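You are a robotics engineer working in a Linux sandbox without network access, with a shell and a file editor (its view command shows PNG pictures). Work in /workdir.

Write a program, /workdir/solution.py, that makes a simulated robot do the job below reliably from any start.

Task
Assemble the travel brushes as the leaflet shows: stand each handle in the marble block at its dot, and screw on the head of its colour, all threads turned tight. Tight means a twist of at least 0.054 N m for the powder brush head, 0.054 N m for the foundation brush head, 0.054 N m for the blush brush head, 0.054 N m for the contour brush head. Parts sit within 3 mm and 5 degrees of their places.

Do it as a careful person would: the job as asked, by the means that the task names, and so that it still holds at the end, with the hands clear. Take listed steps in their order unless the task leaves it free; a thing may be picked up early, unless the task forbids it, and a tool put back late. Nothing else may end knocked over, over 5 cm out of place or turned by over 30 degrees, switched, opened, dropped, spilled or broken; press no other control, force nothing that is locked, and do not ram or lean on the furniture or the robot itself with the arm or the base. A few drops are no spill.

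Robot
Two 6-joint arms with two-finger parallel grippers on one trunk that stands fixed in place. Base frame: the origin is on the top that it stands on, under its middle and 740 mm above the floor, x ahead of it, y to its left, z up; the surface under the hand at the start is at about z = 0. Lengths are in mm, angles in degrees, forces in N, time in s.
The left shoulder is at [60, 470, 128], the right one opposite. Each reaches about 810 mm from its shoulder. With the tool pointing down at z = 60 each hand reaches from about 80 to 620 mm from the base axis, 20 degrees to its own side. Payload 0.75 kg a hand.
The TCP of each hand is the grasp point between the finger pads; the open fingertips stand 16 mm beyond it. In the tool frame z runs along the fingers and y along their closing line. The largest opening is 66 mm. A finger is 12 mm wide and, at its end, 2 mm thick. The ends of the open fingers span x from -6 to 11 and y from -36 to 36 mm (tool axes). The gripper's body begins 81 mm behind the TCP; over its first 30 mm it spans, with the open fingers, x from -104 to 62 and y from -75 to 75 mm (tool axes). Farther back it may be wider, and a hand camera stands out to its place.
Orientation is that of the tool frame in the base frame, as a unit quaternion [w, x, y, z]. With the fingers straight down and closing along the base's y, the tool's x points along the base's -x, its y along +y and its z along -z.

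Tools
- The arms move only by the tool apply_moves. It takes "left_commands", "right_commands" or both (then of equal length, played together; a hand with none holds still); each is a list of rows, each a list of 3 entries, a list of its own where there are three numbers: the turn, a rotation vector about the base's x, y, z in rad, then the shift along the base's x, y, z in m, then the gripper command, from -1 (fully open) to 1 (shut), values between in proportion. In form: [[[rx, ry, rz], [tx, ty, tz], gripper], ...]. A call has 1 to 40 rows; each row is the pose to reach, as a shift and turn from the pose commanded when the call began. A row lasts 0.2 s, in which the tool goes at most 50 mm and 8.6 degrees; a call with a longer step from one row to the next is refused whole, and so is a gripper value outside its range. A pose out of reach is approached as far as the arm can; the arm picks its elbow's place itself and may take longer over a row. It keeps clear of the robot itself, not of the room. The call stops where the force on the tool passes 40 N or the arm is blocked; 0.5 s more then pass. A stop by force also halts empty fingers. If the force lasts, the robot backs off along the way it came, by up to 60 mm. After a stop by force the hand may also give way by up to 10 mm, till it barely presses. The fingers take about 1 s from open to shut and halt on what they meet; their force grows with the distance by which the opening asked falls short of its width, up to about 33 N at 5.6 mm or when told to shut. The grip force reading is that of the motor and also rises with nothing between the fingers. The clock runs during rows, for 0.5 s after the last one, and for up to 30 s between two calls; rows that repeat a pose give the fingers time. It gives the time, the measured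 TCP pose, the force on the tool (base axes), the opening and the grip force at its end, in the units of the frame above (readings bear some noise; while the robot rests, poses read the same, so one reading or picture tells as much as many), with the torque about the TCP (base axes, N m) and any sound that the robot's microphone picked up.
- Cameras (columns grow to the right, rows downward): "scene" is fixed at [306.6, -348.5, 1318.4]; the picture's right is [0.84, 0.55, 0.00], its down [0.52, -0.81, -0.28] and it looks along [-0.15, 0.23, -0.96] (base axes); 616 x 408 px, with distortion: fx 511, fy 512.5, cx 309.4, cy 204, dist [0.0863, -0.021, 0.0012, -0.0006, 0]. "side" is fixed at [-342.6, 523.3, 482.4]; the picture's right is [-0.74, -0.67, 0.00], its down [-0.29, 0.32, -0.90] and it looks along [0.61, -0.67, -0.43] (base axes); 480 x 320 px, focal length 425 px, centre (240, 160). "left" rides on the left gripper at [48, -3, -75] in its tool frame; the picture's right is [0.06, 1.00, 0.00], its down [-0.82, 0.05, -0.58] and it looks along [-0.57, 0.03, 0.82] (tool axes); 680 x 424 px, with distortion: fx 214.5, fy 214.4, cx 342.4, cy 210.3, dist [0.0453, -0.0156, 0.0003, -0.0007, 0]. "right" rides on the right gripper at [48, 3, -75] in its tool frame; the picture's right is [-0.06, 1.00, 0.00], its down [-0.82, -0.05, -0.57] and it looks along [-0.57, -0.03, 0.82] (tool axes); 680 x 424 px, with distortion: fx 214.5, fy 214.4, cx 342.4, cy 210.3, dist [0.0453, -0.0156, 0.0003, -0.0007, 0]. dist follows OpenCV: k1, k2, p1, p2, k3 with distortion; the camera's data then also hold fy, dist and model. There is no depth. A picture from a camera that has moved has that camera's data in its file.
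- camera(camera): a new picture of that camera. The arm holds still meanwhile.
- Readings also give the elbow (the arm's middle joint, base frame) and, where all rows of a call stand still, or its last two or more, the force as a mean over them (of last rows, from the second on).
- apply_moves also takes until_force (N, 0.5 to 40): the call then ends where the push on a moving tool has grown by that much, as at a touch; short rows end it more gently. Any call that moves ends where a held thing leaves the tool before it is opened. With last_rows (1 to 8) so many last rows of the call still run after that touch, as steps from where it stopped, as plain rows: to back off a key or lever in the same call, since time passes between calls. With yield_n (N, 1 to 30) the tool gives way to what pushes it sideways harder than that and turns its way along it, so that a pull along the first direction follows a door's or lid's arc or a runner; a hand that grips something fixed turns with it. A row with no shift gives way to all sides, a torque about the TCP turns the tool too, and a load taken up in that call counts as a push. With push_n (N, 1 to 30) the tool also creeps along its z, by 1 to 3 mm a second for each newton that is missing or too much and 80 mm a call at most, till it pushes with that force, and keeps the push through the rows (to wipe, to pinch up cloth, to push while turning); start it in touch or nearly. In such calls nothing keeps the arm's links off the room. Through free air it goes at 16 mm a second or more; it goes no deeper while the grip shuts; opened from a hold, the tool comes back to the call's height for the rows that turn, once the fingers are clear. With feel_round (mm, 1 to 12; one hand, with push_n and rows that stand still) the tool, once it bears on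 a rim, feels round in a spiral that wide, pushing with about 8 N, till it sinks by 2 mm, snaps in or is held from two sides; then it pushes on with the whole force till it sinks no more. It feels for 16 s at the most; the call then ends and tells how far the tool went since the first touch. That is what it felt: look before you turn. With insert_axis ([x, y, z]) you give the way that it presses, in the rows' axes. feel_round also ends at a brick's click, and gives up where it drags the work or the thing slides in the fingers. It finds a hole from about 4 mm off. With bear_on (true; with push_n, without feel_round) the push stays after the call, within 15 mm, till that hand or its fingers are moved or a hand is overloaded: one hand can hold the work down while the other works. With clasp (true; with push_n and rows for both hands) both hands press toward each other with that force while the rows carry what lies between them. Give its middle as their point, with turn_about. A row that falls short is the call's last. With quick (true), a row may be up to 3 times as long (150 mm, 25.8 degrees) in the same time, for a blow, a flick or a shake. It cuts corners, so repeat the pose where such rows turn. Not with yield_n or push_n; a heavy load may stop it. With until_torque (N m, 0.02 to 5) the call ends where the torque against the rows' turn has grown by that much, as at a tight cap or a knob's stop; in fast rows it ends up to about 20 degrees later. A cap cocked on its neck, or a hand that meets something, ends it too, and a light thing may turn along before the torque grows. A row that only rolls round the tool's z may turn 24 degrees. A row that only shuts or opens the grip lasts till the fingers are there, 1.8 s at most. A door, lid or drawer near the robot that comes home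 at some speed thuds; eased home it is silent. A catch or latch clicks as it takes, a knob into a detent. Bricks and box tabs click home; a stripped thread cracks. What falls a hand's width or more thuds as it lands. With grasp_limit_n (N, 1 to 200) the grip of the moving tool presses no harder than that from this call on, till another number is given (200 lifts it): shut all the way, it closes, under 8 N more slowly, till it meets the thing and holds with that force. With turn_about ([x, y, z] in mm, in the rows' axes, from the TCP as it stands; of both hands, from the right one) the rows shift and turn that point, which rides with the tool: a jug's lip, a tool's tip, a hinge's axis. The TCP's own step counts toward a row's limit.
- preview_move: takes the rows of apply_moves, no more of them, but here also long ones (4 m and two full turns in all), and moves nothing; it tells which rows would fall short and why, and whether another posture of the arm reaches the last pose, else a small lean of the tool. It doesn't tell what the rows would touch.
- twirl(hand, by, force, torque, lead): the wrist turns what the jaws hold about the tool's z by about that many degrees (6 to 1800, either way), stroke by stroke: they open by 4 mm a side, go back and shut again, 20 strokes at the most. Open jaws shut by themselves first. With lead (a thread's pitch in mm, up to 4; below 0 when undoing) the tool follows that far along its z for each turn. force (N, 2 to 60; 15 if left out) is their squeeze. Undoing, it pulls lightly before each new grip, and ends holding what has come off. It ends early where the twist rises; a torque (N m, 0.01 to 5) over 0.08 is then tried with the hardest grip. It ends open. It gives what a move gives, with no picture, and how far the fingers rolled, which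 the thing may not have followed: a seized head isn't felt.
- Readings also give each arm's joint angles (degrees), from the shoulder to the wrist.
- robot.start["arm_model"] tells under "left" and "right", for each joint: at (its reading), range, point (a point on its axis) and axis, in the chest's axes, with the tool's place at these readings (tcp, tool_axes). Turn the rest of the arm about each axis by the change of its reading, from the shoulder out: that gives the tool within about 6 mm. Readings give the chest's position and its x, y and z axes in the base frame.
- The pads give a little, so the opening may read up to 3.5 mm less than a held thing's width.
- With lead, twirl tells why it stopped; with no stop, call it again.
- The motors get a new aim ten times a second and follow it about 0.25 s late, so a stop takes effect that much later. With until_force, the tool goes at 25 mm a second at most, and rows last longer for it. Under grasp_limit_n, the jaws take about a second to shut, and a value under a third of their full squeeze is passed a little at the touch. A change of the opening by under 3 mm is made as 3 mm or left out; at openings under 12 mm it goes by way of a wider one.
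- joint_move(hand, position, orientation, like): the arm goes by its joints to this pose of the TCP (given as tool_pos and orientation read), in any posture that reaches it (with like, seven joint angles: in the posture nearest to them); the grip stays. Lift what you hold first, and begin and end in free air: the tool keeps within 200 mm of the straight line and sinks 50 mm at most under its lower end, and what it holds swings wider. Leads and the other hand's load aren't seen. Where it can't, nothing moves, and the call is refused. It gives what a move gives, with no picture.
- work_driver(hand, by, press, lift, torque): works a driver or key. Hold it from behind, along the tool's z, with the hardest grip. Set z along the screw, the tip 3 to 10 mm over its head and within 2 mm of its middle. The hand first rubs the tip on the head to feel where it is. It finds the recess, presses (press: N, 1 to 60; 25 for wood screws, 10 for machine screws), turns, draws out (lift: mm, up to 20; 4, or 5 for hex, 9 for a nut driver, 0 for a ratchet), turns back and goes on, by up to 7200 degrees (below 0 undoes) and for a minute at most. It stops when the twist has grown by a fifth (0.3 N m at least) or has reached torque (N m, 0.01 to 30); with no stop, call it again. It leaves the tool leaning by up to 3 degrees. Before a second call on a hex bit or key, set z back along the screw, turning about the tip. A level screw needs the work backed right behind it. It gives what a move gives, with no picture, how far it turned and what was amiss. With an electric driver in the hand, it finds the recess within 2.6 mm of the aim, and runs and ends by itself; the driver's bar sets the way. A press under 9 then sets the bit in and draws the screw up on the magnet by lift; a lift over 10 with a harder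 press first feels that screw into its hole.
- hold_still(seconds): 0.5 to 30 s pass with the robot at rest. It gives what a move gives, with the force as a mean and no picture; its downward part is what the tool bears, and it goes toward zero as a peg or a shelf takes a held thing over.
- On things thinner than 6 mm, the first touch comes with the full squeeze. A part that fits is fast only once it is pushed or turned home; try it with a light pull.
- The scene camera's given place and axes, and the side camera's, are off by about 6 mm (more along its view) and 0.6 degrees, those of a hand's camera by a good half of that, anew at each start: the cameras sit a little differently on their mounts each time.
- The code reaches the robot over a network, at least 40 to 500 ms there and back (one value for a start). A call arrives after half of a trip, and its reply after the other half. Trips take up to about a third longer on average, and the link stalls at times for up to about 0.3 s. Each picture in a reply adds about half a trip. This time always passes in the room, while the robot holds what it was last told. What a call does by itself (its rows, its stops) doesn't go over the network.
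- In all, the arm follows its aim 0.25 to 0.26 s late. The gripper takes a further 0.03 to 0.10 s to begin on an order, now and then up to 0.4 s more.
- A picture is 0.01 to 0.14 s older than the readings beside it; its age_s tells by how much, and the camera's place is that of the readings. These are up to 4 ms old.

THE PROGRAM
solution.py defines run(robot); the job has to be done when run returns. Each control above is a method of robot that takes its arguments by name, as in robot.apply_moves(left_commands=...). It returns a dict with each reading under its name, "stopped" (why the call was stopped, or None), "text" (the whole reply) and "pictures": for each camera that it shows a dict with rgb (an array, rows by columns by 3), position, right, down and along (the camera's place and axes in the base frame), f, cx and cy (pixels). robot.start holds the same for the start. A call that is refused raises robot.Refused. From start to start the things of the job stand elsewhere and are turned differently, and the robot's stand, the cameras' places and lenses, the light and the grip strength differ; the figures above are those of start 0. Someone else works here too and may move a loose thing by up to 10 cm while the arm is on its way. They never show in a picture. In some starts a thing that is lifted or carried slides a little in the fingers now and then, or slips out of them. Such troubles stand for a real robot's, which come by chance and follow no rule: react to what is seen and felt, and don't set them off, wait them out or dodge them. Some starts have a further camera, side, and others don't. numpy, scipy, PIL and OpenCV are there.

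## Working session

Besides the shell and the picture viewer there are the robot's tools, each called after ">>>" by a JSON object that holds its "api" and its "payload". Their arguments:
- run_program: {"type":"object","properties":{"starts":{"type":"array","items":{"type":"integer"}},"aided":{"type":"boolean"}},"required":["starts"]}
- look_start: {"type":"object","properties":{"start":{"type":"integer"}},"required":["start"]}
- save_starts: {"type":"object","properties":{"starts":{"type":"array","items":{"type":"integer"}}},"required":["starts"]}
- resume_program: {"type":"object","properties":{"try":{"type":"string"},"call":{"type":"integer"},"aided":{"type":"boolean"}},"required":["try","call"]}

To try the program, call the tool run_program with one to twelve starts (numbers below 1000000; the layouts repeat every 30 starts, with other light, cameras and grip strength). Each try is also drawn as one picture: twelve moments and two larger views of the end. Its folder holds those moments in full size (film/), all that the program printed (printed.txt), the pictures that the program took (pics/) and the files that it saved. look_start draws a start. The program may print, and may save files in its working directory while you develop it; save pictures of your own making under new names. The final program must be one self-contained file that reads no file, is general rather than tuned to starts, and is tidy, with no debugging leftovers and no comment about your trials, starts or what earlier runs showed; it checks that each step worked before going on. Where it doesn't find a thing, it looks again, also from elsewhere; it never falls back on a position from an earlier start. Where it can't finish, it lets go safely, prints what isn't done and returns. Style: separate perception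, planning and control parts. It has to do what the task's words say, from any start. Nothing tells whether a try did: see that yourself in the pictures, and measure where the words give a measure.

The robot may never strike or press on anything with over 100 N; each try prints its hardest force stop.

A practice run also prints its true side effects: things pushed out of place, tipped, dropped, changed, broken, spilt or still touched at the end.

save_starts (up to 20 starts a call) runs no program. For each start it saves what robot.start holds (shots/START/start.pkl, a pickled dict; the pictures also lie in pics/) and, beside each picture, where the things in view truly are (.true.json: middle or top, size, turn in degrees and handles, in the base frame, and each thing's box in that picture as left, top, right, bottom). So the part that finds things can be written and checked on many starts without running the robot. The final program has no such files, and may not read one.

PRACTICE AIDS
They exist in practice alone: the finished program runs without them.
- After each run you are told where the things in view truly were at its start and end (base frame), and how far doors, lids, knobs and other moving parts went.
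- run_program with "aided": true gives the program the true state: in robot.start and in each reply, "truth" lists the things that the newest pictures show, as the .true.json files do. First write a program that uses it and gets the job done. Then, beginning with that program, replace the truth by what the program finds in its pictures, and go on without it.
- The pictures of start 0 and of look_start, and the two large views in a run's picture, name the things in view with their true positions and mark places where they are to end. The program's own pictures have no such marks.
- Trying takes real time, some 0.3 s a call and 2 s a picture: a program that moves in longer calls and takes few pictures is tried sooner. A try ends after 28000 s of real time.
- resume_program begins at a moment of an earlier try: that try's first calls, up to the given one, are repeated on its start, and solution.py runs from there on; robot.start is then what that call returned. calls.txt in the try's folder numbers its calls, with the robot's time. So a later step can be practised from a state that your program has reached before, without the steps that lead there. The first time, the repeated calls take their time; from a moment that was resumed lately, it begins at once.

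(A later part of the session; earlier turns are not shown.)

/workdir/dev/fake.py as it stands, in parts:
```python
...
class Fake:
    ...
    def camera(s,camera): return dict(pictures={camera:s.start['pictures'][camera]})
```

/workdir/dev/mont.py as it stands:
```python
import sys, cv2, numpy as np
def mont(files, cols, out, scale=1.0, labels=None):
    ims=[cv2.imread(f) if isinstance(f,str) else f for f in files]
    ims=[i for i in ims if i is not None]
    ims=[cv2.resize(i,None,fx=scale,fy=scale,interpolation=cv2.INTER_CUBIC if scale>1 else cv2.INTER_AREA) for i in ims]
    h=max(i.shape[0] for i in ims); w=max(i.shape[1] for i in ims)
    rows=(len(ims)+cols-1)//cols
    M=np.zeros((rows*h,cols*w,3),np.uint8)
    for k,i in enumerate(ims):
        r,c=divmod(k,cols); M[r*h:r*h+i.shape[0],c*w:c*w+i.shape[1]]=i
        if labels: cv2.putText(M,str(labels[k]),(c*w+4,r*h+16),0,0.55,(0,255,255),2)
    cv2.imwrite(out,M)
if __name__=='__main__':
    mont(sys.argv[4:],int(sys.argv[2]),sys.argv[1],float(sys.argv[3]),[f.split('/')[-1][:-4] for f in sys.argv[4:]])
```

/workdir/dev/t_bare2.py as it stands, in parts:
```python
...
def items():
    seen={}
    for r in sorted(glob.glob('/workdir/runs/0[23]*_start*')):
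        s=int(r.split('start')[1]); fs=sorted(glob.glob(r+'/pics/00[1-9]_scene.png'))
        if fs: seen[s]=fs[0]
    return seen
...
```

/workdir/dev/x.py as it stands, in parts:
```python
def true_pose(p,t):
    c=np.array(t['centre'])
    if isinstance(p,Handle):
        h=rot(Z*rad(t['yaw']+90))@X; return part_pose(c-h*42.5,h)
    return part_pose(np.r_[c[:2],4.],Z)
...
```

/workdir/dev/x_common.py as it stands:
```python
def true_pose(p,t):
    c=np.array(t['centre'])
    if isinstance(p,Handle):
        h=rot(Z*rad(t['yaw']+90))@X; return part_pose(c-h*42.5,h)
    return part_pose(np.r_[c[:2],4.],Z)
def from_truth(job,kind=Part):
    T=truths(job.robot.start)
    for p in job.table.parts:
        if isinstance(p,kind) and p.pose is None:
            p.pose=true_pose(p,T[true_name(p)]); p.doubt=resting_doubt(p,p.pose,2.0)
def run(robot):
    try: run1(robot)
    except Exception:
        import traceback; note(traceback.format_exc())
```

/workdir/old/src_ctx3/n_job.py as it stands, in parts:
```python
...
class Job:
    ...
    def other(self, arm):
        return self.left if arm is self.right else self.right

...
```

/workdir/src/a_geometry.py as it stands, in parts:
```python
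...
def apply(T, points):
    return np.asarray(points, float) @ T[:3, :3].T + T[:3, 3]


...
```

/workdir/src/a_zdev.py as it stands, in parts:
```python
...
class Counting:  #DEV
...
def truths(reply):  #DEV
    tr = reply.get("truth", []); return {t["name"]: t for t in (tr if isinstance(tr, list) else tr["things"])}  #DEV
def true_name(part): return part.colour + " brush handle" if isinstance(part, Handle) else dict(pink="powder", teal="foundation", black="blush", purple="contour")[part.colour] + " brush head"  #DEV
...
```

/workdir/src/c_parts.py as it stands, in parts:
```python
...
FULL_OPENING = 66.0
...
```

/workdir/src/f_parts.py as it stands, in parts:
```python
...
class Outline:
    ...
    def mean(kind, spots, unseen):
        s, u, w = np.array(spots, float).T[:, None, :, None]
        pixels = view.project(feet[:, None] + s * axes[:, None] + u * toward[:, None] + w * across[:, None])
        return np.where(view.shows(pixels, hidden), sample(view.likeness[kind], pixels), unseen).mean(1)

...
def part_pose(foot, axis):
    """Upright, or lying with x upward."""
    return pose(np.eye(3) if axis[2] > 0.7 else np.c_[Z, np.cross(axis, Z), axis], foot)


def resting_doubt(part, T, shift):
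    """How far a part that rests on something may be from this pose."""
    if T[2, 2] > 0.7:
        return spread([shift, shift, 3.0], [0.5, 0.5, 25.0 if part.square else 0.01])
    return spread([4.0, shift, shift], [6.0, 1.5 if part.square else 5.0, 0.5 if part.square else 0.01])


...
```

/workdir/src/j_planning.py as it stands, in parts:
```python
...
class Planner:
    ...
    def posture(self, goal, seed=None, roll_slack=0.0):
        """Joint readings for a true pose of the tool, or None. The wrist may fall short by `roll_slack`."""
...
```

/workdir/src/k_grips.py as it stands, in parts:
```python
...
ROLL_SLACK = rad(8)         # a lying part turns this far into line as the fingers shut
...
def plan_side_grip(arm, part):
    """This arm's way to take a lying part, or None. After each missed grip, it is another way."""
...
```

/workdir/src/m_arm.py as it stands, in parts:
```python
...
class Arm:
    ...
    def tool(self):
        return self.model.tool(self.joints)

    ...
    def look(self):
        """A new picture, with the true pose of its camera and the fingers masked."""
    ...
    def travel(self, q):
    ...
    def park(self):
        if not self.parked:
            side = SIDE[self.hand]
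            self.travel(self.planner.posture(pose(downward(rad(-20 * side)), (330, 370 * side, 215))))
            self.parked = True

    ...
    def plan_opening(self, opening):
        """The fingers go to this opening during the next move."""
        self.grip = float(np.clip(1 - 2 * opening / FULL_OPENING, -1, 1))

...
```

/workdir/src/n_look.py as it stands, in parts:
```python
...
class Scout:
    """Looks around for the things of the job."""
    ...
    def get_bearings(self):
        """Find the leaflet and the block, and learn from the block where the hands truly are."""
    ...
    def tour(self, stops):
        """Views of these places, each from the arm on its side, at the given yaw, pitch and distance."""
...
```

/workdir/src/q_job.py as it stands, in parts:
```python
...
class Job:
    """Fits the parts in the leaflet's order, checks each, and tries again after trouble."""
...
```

```bash
cd /workdir && python3 - <<'E'
import cv2,sys
sys.path.insert(0,'dev')
from mont import mont
ns=['274_right','307_right','317_right','319_right','323_left','326_right']
ims=[cv2.imread(f'runs/042_start116/pics/{n}.png') for n in ns]
mont(ims,2,'view/m.png',1.0,ns)
E
```

```text
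(no output)
```

View /workdir/view/m.png

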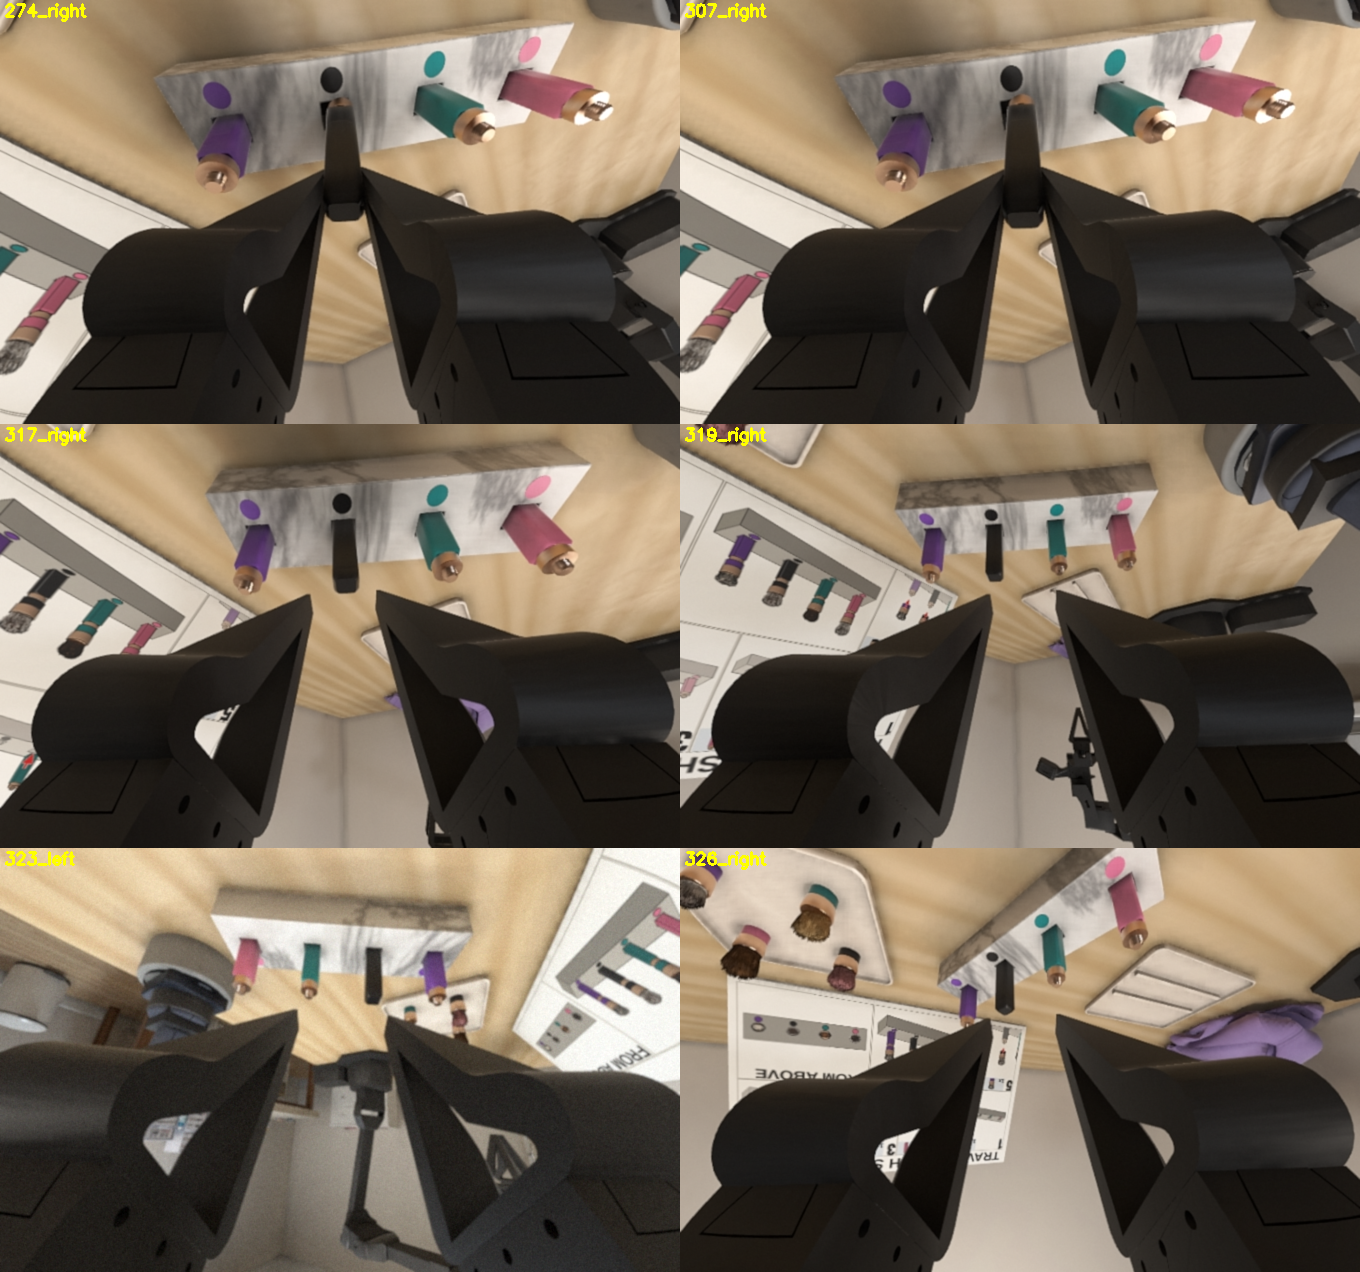

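```bash
cd /workdir && ls runs/042_start116/pics | grep png | sed -n 8,68p | tr '\n' ' '; sed -n '/^def search_resting/,/^# ====/p' solution.py; cat src/o_take.py
```

```text
010_left.png 013_left.png 015_left.png 018_left.png 020_left.png 023_left.png 027_right.png 029_right.png 032_right.png 034_right.png 037_right.png 039_right.png 044_left.png 048_left.png 050_left.png 055_left.png 059_left.png 062_right.png 064_right.png 066_right.png 076_right.png 080_right.png 082_right.png 084_right.png 096_right.png 107_right.png 117_right.png 121_left.png 124_left.png 128_left.png 132_left.png 134_right.png 136_right.png 139_right.png 148_right.png 152_right.png 154_right.png 156_right.png 167_right.png 171_left.png 173_left.png 178_left.png 181_left.png 184_right.png 186_right.png 188_right.png 193_right.png 197_right.png 199_right.png 201_right.png 214_right.png 218_left.png 221_left.png 224_left.png 227_right.png 230_left.png 232_left.png 238_left.png 240_left.png 242_right.png 244_right.png def search_resting(view, part, standing, allowed, hidden):
    """The best sighting of a part that stands, or else lies, at an allowed place in the picture; or None."""
    likely = (view.likeness[part.colour] > 0.5) & (view.hidden == 0) & (hidden == 0)
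    inner = cv2.distanceTransform(likely.astype(np.uint8), cv2.DIST_L2, 3)
    ridge = (inner > 0) & (inner < 30) & (inner >= 0.85 * cv2.dilate(inner, np.ones((5, 5))))
    pixels = np.argwhere(ridge)[:, ::-1]
    if len(pixels) == 0:
        return None
    middle = part.paint[1] / 2
    feet, axes = [], []
    for height in part.standing_heights if standing else part.lying_heights:
        spots = view.on_level(pixels, height + (middle if standing else part.radius * 0.8))
        rays = spots - view.camera[:3, 3]
        near = (np.linalg.norm(rays, axis=1) < 420) & (unit(rays)[:, 2] < -0.45)
        spots = spots[near & allowed(spots * [1, 1, 0] + Z * height)]
        spots = spots[np.unique(np.round(spots / (1.5 if standing else 3.0)), axis=0, return_index=True)[1]]
        spots = spots[::len(spots) // 1200 + 1]
        toward = unit((view.camera[:3, 3] - spots) * [1, 1, 0])
        for axis in [Z] if standing else ring(1.0, 72):
            offset = toward * part.radius if standing else Z * part.radius * 0.8
            feet.append(spots - offset - axis * middle)
            axes.append(np.tile(axis, (len(spots), 1)))
    feet, axes = np.vstack(feet), np.vstack(axes)
    if len(feet) == 0:
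        return None
    scores = resemblance(view, part, feet, axes, hidden)
    sightings = []
    for _ in range(10):
        best = scores.argmax()
        if scores[best] < 0.25:
            break
        guess = part_pose(feet[best], axes[best])
        for turn in rad([0, 30, -30]) if standing and part.square else [0.0]:
            start = guess @ pose(rot(Z * turn))
            sightings.append(Sighting(view, part, start, resting_doubt(part, guess, 4.0), (6, 4, 3, 2, 2), hidden))
        if sightings[-1].merit > 0.75:
            break
        scores[(np.linalg.norm((feet - feet[best])[:, :2], axis=1) < 8) & (axes @ axes[best] > np.cos(rad(8)))] = 0
    sightings = [sighting for sighting in sightings if sighting.edges > 0.58 and sighting.colours > 0.3
                 and apply(sighting.pose, Z * part.length / 2)[2] > part.radius - 4
                 and paint_seen(view, part, sighting.pose, hidden) == part.colour]
    return max(sightings, key=lambda sighting: sighting.merit * sighting.edges, default=None)


def search_part(view, part, allowed, hidden):
    """The best sighting of a part anywhere in the picture, or None. The way that it is packed counts as likelier."""
    usual, other = (search_resting(view, part, standing, allowed, hidden)
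                    for standing in (part.packed_standing, not part.packed_standing))
    if other is None or other.merit < 0.4:
        return usual
    return usual if usual is not None and usual.edges + 0.05 > other.edges else other


# ======================================================================================
# ======================================================================================
# Control: taking and putting down
# ======================================================================================

FULL_SQUEEZE = 200


def shut_on(arm, part, widest=np.inf):
    arm.set_opening(0.0, grasp_limit_n=FULL_SQUEEZE)
    note("grip", arm.hand, part, arm.opening)  #DEV
    if not arm.grips(part) or arm.opening > widest:
        part.missed_grips += 1
        raise Trouble(f"the fingers missed {part}")
    hold = inverse(arm.tool) @ part.pose
    axis = unit(hold[:3, 2] * [1, 0, 1])
    R = turn_onto(hold[:3, 2], axis) @ hold[:3, :3]
    if part.square:
        R = R @ rot(Z * wrap(heading(R.T @ Y), np.pi / 2))
    note("hold before centring", hold[:3, 3], hold[:3, 2], level=2)  #DEV
    arm.held, arm.hold = part, pose(R, hold[:3, 3] * [1, 0, 1])
    part.doubt = part.doubt + spread(0.3, 0.3)


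def let_go(arm, opening, back):
    arm.set_opening(opening)
    arm.held = None
    arm.move(backed(arm.tool, back), step=15)


def take_lying(arm, part, grip):
    arm.other.park()
    arm.plan_opening(FULL_OPENING)
    arm.travel(arm.planner.posture(grip.tool(55), None, ROLL_SLACK))
    recognise(arm, part)
    arm.plan_opening(grip.opening)
    arm.move(grip.tool(25))
    see_part(arm, part, 0.5)
    arm.move(grip.tool(), step=10)
    if arm.miss(grip.tool())[2] < 4.5:      # else the fingertips have met something
        arm.settle(grip.tool(), across=1.2, along=1.5, tries=2)
    shut_on(arm, part, part.foot_width)
    arm.move(backed(arm.tool, 35), step=12)
    see_held(arm, arm.look())


def close_in(arm, part, yaw, height, stations):
    """Come up to an upright part by way of these stations, looking at each, and grip it from above."""
    arm.plan_opening(2 * part.radius + 27)
    for station in stations:
        arm.move(backed(top_grip(part, part.pose, yaw, height), *station), step=15)
        see_part(arm, part, 0.4)
    arm.move(top_grip(part, part.pose, yaw, height), step=12)
    see_part(arm, part, 0.3)
    arm.settle(top_grip(part, part.pose, yaw, height), across=0.7)
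    shut_on(arm, part)


def take_standing(arm, part, yaw):
    arm.other.park()
    arm.plan_opening(FULL_OPENING)
    arm.travel(arm.planner.posture(backed(top_grip(part, part.pose, yaw, part.top_grip), 62, 50)))
    recognise(arm, part)
    close_in(arm, part, yaw, part.top_grip, [(45, 0)])
    arm.move(shifted(arm.tool, Z * 16), step=5)
    arm.move(shifted(arm.tool, Z * 45))
    see_held(arm, arm.look())


def hand_over(giver, taker):
    """The giver, which holds a part by its foot, offers it upright; the taker grips it from above."""
    part, yaw = giver.held, TAKING_YAW[taker.hand]
    taker.park()
    giver.travel(plan_offering(giver))
    see_held(giver, giver.look())
    giver.settle(giver.model.tool(plan_offering(giver)), across=5, along=5, tries=2)
    giver.held = None
    try:
        taker.plan_opening(FULL_OPENING)
        first = backed(top_grip(part, part.pose, yaw, part.passing_grip), 15 if part.square else 40, 70)
        taker.travel(taker.planner.posture(first))
        see_part(taker, part, 7.0)
        close_in(taker, part, yaw, part.passing_grip, [(3 if part.square else 15, 32)])
    except Trouble:
        giver.held = part
        raise
    let_go(giver, 2 * part.radius + 24, 70)
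    see_held(taker, taker.look())


def put_down(arm, spot, yaw):
    """Stand or lay what the arm holds on the table."""
    part = arm.held
    arm.other.park()
    note("put down", part, spot, np.degrees(yaw))  #DEV
    arm.travel(arm.planner.posture(resting_grip(part, arm.hold, spot + Z * 30, yaw)))
    see_held(arm, arm.look())
    for depth in (3.0, 7.0, 11.0):
        goal = resting_grip(part, arm.hold, spot - Z * depth, yaw)
        arm.move(goal, step=6)
        note("down", arm.tool[2, 3] - goal[2, 3] - depth, arm.reply[arm.hand + "_contact_force"])  #DEV
        if arm.tool[2, 3] - goal[2, 3] > 2.8:
            break
    let_go(arm, 2 * part.radius + 22, 60)
    part.doubt = resting_doubt(part, part.pose, 2.0)
```

```bash
cd /workdir && sed -n 1,13p src/h_tracking.py; sed -n 54,88p src/h_tracking.py; cat src/g_table.py | sed -n '/^class Table/,$p'; cat src/a_zdev.py
```

```text
# ======================================================================================
# Perception: following things from picture to picture
# ======================================================================================

SIZE_DOUBT = 0.02           # how far, as a share, the distance told by a part's apparent size may be off
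HEIGHT_TOLERANCE = 2.8      # how far a part may stand above its place


def part_hulls(part):
    return [apply(part.pose, body) for body in part.bodies]


def hidden_by(view, parts, behind=None):


def follow_block(view, block, slack, parts):
    """Look for the block near its pose, or else anywhere."""
    fitted = [part for part in parts if part.in_place]
    hidden = hidden_by(view, [part for part in parts if not part.in_place])
    level = flat_pose(*block[:3, 3], heading(block[:3, 0]))
    reach = view.focal[0] * slack / np.linalg.norm(block[:3, 3] - view.camera[:3, 3])
    wide, narrow = [r for r in (24, 16, 10, 6) if r < 2.5 * reach] + [4, 3, 2, 2], [5, 3, 2, 2]
    starts = [(level, wide)] + [(level @ pose(None, Y * slack * share), narrow) for share in (0, 0.5, -0.5)]
    doubt = spread(slack, [1.0, 1.0, 2.0])
    fits = [fit_block(view, start, doubt, reaches, fitted, hidden) for start, reaches in starts]
    fit = max(filter(None, fits), key=lambda fit: fit.matched, default=None)
    note("block", fit and (fit.matched, round(fit.share, 2), untwist(inverse(block) @ fit.pose) * [1, 1, 1, 57.3, 57.3, 57.3], fit.pose[:3, 3]), [f and f.matched for f in fits])  #DEV
    return fit or search_block(view, fitted, hidden)


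def search_held(view, part, hold):
    """Find a part between the pads, however far it has swung and slid in their plane."""
    def sight(guess, reaches):
        to_part = adjoint(inverse(guess) @ view.tool)
        return Sighting(view, part, guess, to_part @ spread([5.0, 0.3, 5.0], [0.3, 4.0, 0.3]) @ to_part.T, reaches)

    sightings = []
    for swing in rad(np.arange(-60, 97, 6)):
        poses = np.array([view.tool @ pose(rot(Y * swing), (x, 0, z + 8)) @ shifted(hold, -8 * Z)
                          for x in range(-14, 15, 2) for z in range(-14, 15, 2)])
        scores = resemblance(view, part, poses[:, :3, 3], poses[:, :3, 2])
        weights = np.maximum(scores - 0.85 * scores.max(), 1e-12)
        sightings.append(sight(pose(poses[0, :3, :3], weights @ poses[:, :3, 3] / weights.sum()), (12, 8, 5, 3, 2)))
    sightings.sort(key=lambda sighting: -sighting.merit)
    return max((sight(sighting.pose, (8, 5, 3, 2, 2)) for sighting in sightings[:4]),
               key=lambda sighting: sighting.edges * (0.3 + sighting.colours))


import pickle, atexit  #DEV
_DEV = {"t": 0.0, "n": 0, "views": []}  #DEV
np.set_printoptions(precision=2, suppress=True, linewidth=220)  #DEV
def clock(reply):  #DEV
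    _DEV["t"] = max(_DEV["t"], reply["time"])  #DEV
def note(*args, level=1):  #DEV
    with open("log.txt", "a") as f: print(f"{_DEV['t']:.0f}" + " " * level, *[round(float(a), 2) if isinstance(a, (float, np.floating)) else a for a in args], file=f)  #DEV
def keep(arm, view):  #DEV
    _DEV["n"] += 1; view.number = _DEV["n"]  #DEV
    rgb = np.round(255 * view.light ** (1 / 2.2)).astype(np.uint8)  #DEV
    pickle.dump(dict(png=cv2.imencode(".png", rgb)[1], hand=arm.hand, parts=[(type(p).__name__, p.colour, p.pose, p.doubt, p.in_place) for p in arm.planner.table.parts], block=arm.planner.table.block, held=str(arm.held), other=(arm.other.tool, arm.other.opening), camera=view.camera, tool=view.tool, opening=arm.opening, joints=view.joints, t=_DEV["t"], focal=view.focal, centre=view.centre, lens=view.lens, white=view.white), open(f"v{view.number:03d}.pkl", "wb"))  #DEV
    note("view", view.number, arm.hand, view.tool[:3, 3], arm.opening, level=2)  #DEV
class Counting:  #DEV
    def __init__(self, robot, calls=0): self.robot, self.calls, self.start, self.Refused = robot, calls, robot.start, robot.Refused  #DEV
    def __getattr__(self, name):  #DEV
        self.calls += 1; return getattr(self.robot, name)  #DEV
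def checkpoint(job, name):  #DEV
    class P(pickle.Pickler):  #DEV
        def persistent_id(self, o): return "robot" if o is job.robot else o.__name__ if isinstance(o, type) and globals().get(o.__name__) is o else None  #DEV
    for arm in job.arms: arm.reply = {k: v for k, v in arm.reply.items() if k != "pictures"}  #DEV
    with open(f"ck_{name}.pkl", "wb") as f: P(f).dump((job, dict(_DEV), job.robot.calls))  #DEV
    note("CHECKPOINT", name, "call", job.robot.calls)  #DEV
def restore(robot, data):  #DEV
    import io, base64, zlib  #DEV
    counting = Counting(robot)  #DEV
    class U(pickle.Unpickler):  #DEV
        def persistent_load(self, name): return counting if name == "robot" else globals()[name]  #DEV
    job, dev, counting.calls = U(io.BytesIO(zlib.decompress(base64.b64decode(data)))).load(); _DEV.update(dev)  #DEV
    return job  #DEV
def truths(reply):  #DEV
    tr = reply.get("truth", []); return {t["name"]: t for t in (tr if isinstance(tr, list) else tr["things"])}  #DEV
def true_name(part): return part.colour + " brush handle" if isinstance(part, Handle) else dict(pink="powder", teal="foundation", black="blush", purple="contour")[part.colour] + " brush head"  #DEV
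def tell(reply, *parts):  #DEV
    for part in parts:  #DEV
        t = truths(reply).get(true_name(part)); t and note("TRUE", part, t["centre"], t["yaw"], t["tilt"], t.get("foot_top_z"))  #DEV
def record(arm, kind, before, path):  #DEV
    with open("moves.pkl", "ab") as f: pickle.dump(dict(hand=arm.hand, kind=kind, t=_DEV["t"], before=before, path=path[-3:], count=len(path), aim=arm.aim, reached=arm.joints, load=arm.kinematics.leverage(arm.joints)), f)  #DEV
```

```bash
cd /workdir && python3 - <<'E'
import cv2,sys
sys.path.insert(0,'dev')
from mont import mont
ns=['044_left','218_left','221_left','224_left','230_left','232_left','238_left','242_right']
ims=[cv2.imread(f'runs/042_start116/pics/{n}.png') for n in ns]
mont(ims,2,'view/m.png',1.0,ns)
E
```

```text
(no output)
```

View /workdir/view/m.png

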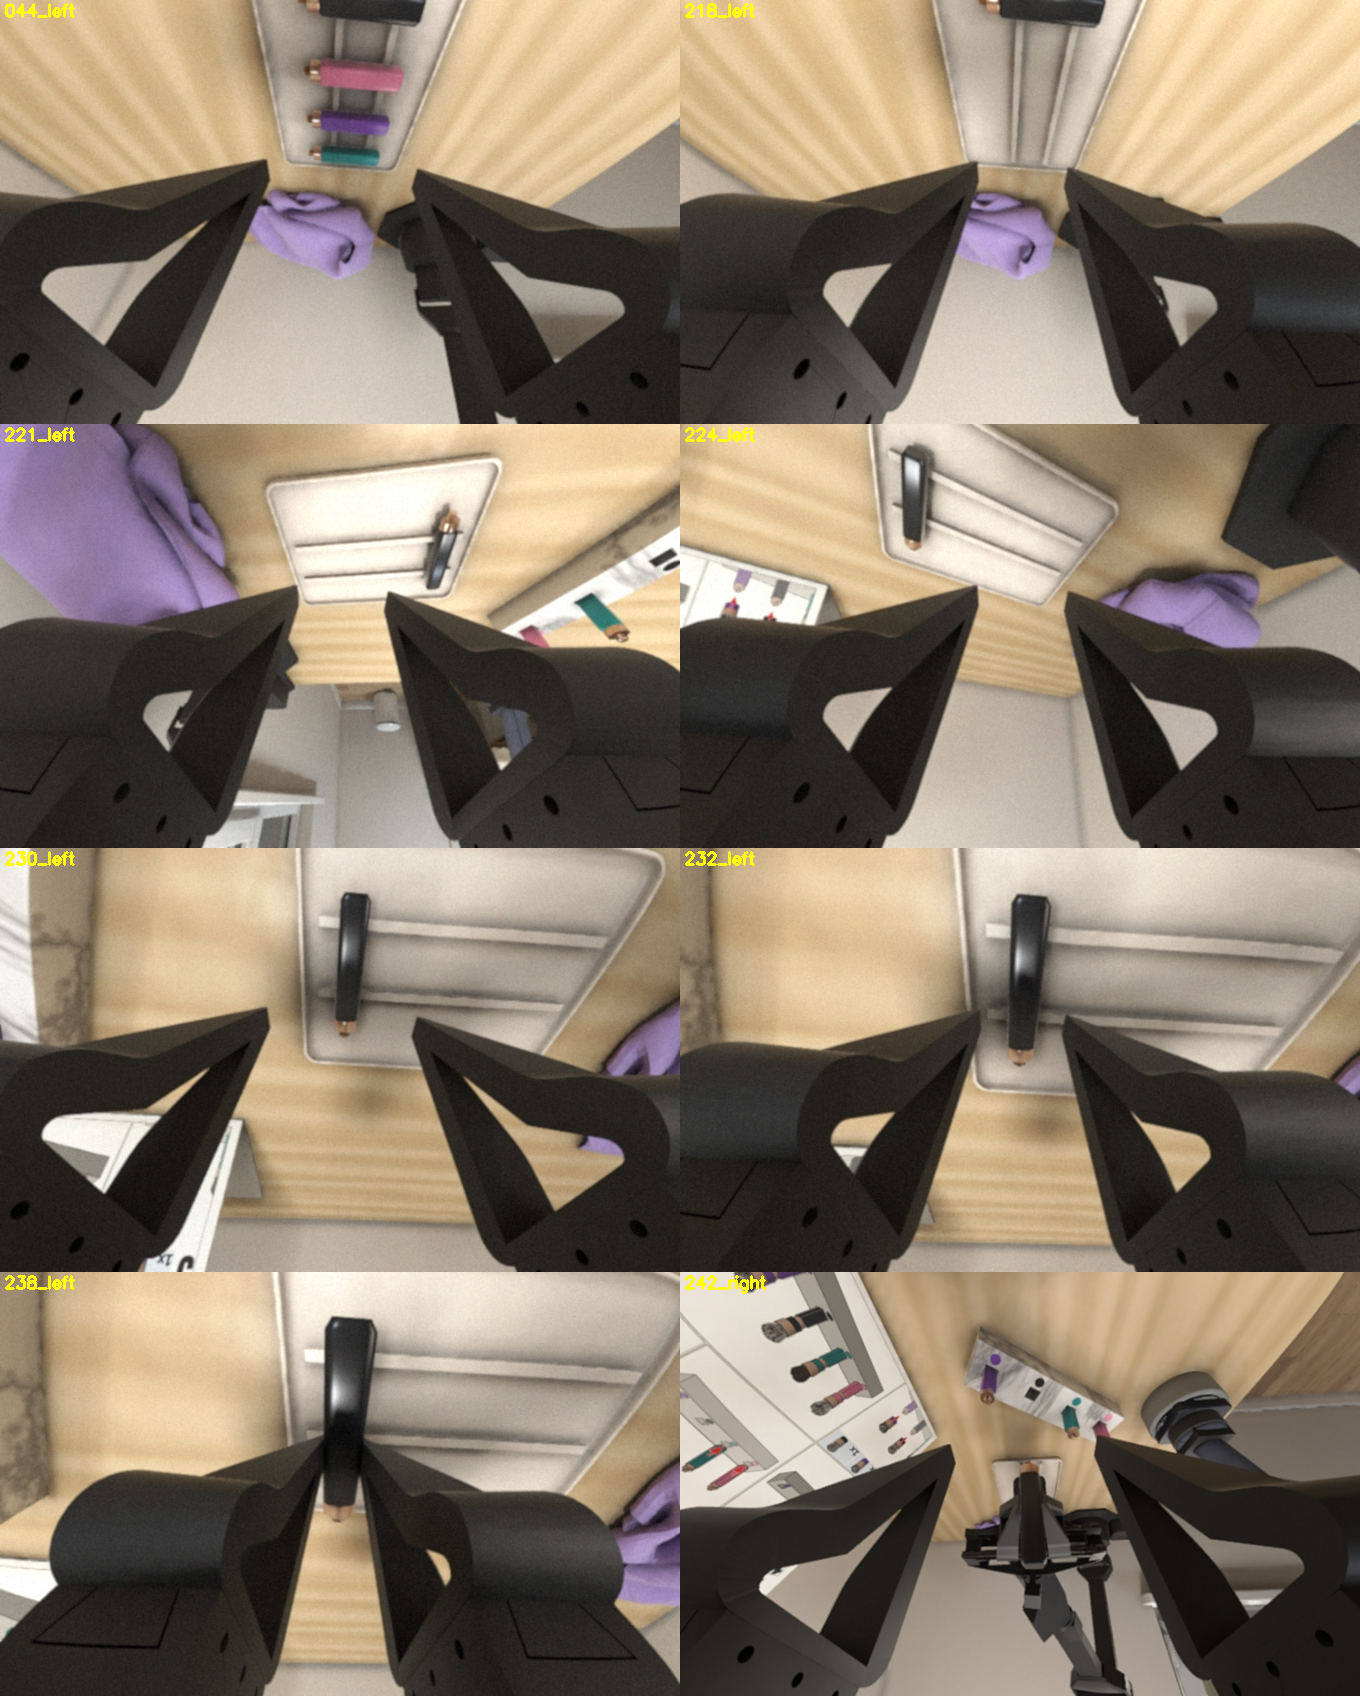

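```bash
cd /workdir
cat > dev/exp19.py <<'E'
def run1(robot):
    job=Job(Counting(robot)); job.scout.get_bearings()
    T=truths(robot.start); table=job.table
    true={c:true_pose(h,T[true_name(h)]) for c,h in table.handles.items() if true_name(h) in T}
    mid=np.mean([apply(P,Z*42.5) for P in true.values()],axis=0) if true else np.array([230.,220,19])
    stops=[(np.array([250.,250.,10.]),v) for v in Scout.SEARCH_VIEWS]+[(np.array([250.,200.,10.]),v) for v in Scout.SEARCH_VIEWS[:3]]+[(np.array([250.,230.,10.]),(y,20,300)) for y in (90,130,55)]
    tags={}
    for arm,view in job.scout.tour(stops):
        tags[view.number]='search'
        T.update(truths(arm.robot.camera(camera=arm.hand)))
    true={c:true_pose(h,T[true_name(h)]) for c,h in table.handles.items() if true_name(h) in T}
    left=job.arms[0]; part=table.handles['black']
    for flip in (0,1):
        part.pose=true['black'] if not flip else part_pose(apply(true['black'],Z*70),-true['black'][:3,2])
        part.doubt=resting_doubt(part,part.pose,3.0)
        for arm in job.arms:
            grip=plan_side_grip(arm,part)
            if grip is None: continue
            arm.other.park(); arm.plan_opening(FULL_OPENING)
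            arm.travel(arm.planner.posture(grip.tool(55),None,ROLL_SLACK))
            tags[arm.look().number]='near%d'%flip
            arm.park()
            break
    pickle.dump((true,tags),open('truth.pkl','wb'))
E
cat dev/x_common.py dev/exp19.py > dev/x.py; python3 dev/build.py dev/x.py; grep -n "def load_view" -A22 dev/tools.py; cat dev/build.py
```

```text
import glob,sys,re
def source(extra=(),final=False):
    parts=[open(f).read() for f in sorted(glob.glob('/workdir/src/*.py'))+list(extra)]
    if final: parts=[''.join(l for l in p.splitlines(True) if not l.rstrip().endswith('#DEV')) for p in parts]
    return '\n\n'.join(p.strip('\n')+'\n' for p in parts if p.strip())
def load():
    g={}
    for f in sorted(glob.glob('/workdir/src/*.py')): exec(compile(open(f).read(),f,'exec'),g)
    g['note']=lambda *a,level=1: print(*a) if level<=g.get('LEVEL',1) else None
    import pickle,cv2
    def load_view(run,n):
        d=pickle.load(open(f'/workdir/runs/{run}/v{n:03d}.pkl','rb')); rgb=cv2.imdecode(d['png'],1)
        v=g['View'](dict(rgb=rgb,f=d['focal'][0],fy=d['focal'][1],cx=d['centre'][0],cy=d['centre'][1],dist=d['lens'],right=d['camera'][:3,0],down=d['camera'][:3,1],along=d['camera'][:3,2],position=d['camera'][:3,3]))
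        v.tool=d['tool']; v.joints=d['joints']; v.opening=d['opening']; v.bgr=rgb[...,::-1].copy(); v.hand=d['hand']; v.number=n; v.white=d.get('white',v.white); v.d=d
        v.hidden=v.outline_mask(g['finger_hulls'](v.tool,v.opening)); return v
    g['load_view']=load_view
    return g
if __name__=='__main__':
    import base64,zlib
    a=sys.argv[1:]; s=source([x for x in a if x.endswith('.py')],'final' in a)
    for x in a:
        if x.endswith('.pkl'): s+='\nSAVED=%r\n'%base64.b64encode(zlib.compress(open(x,'rb').read()))
    open('/workdir/solution.py','w').write(s)
```

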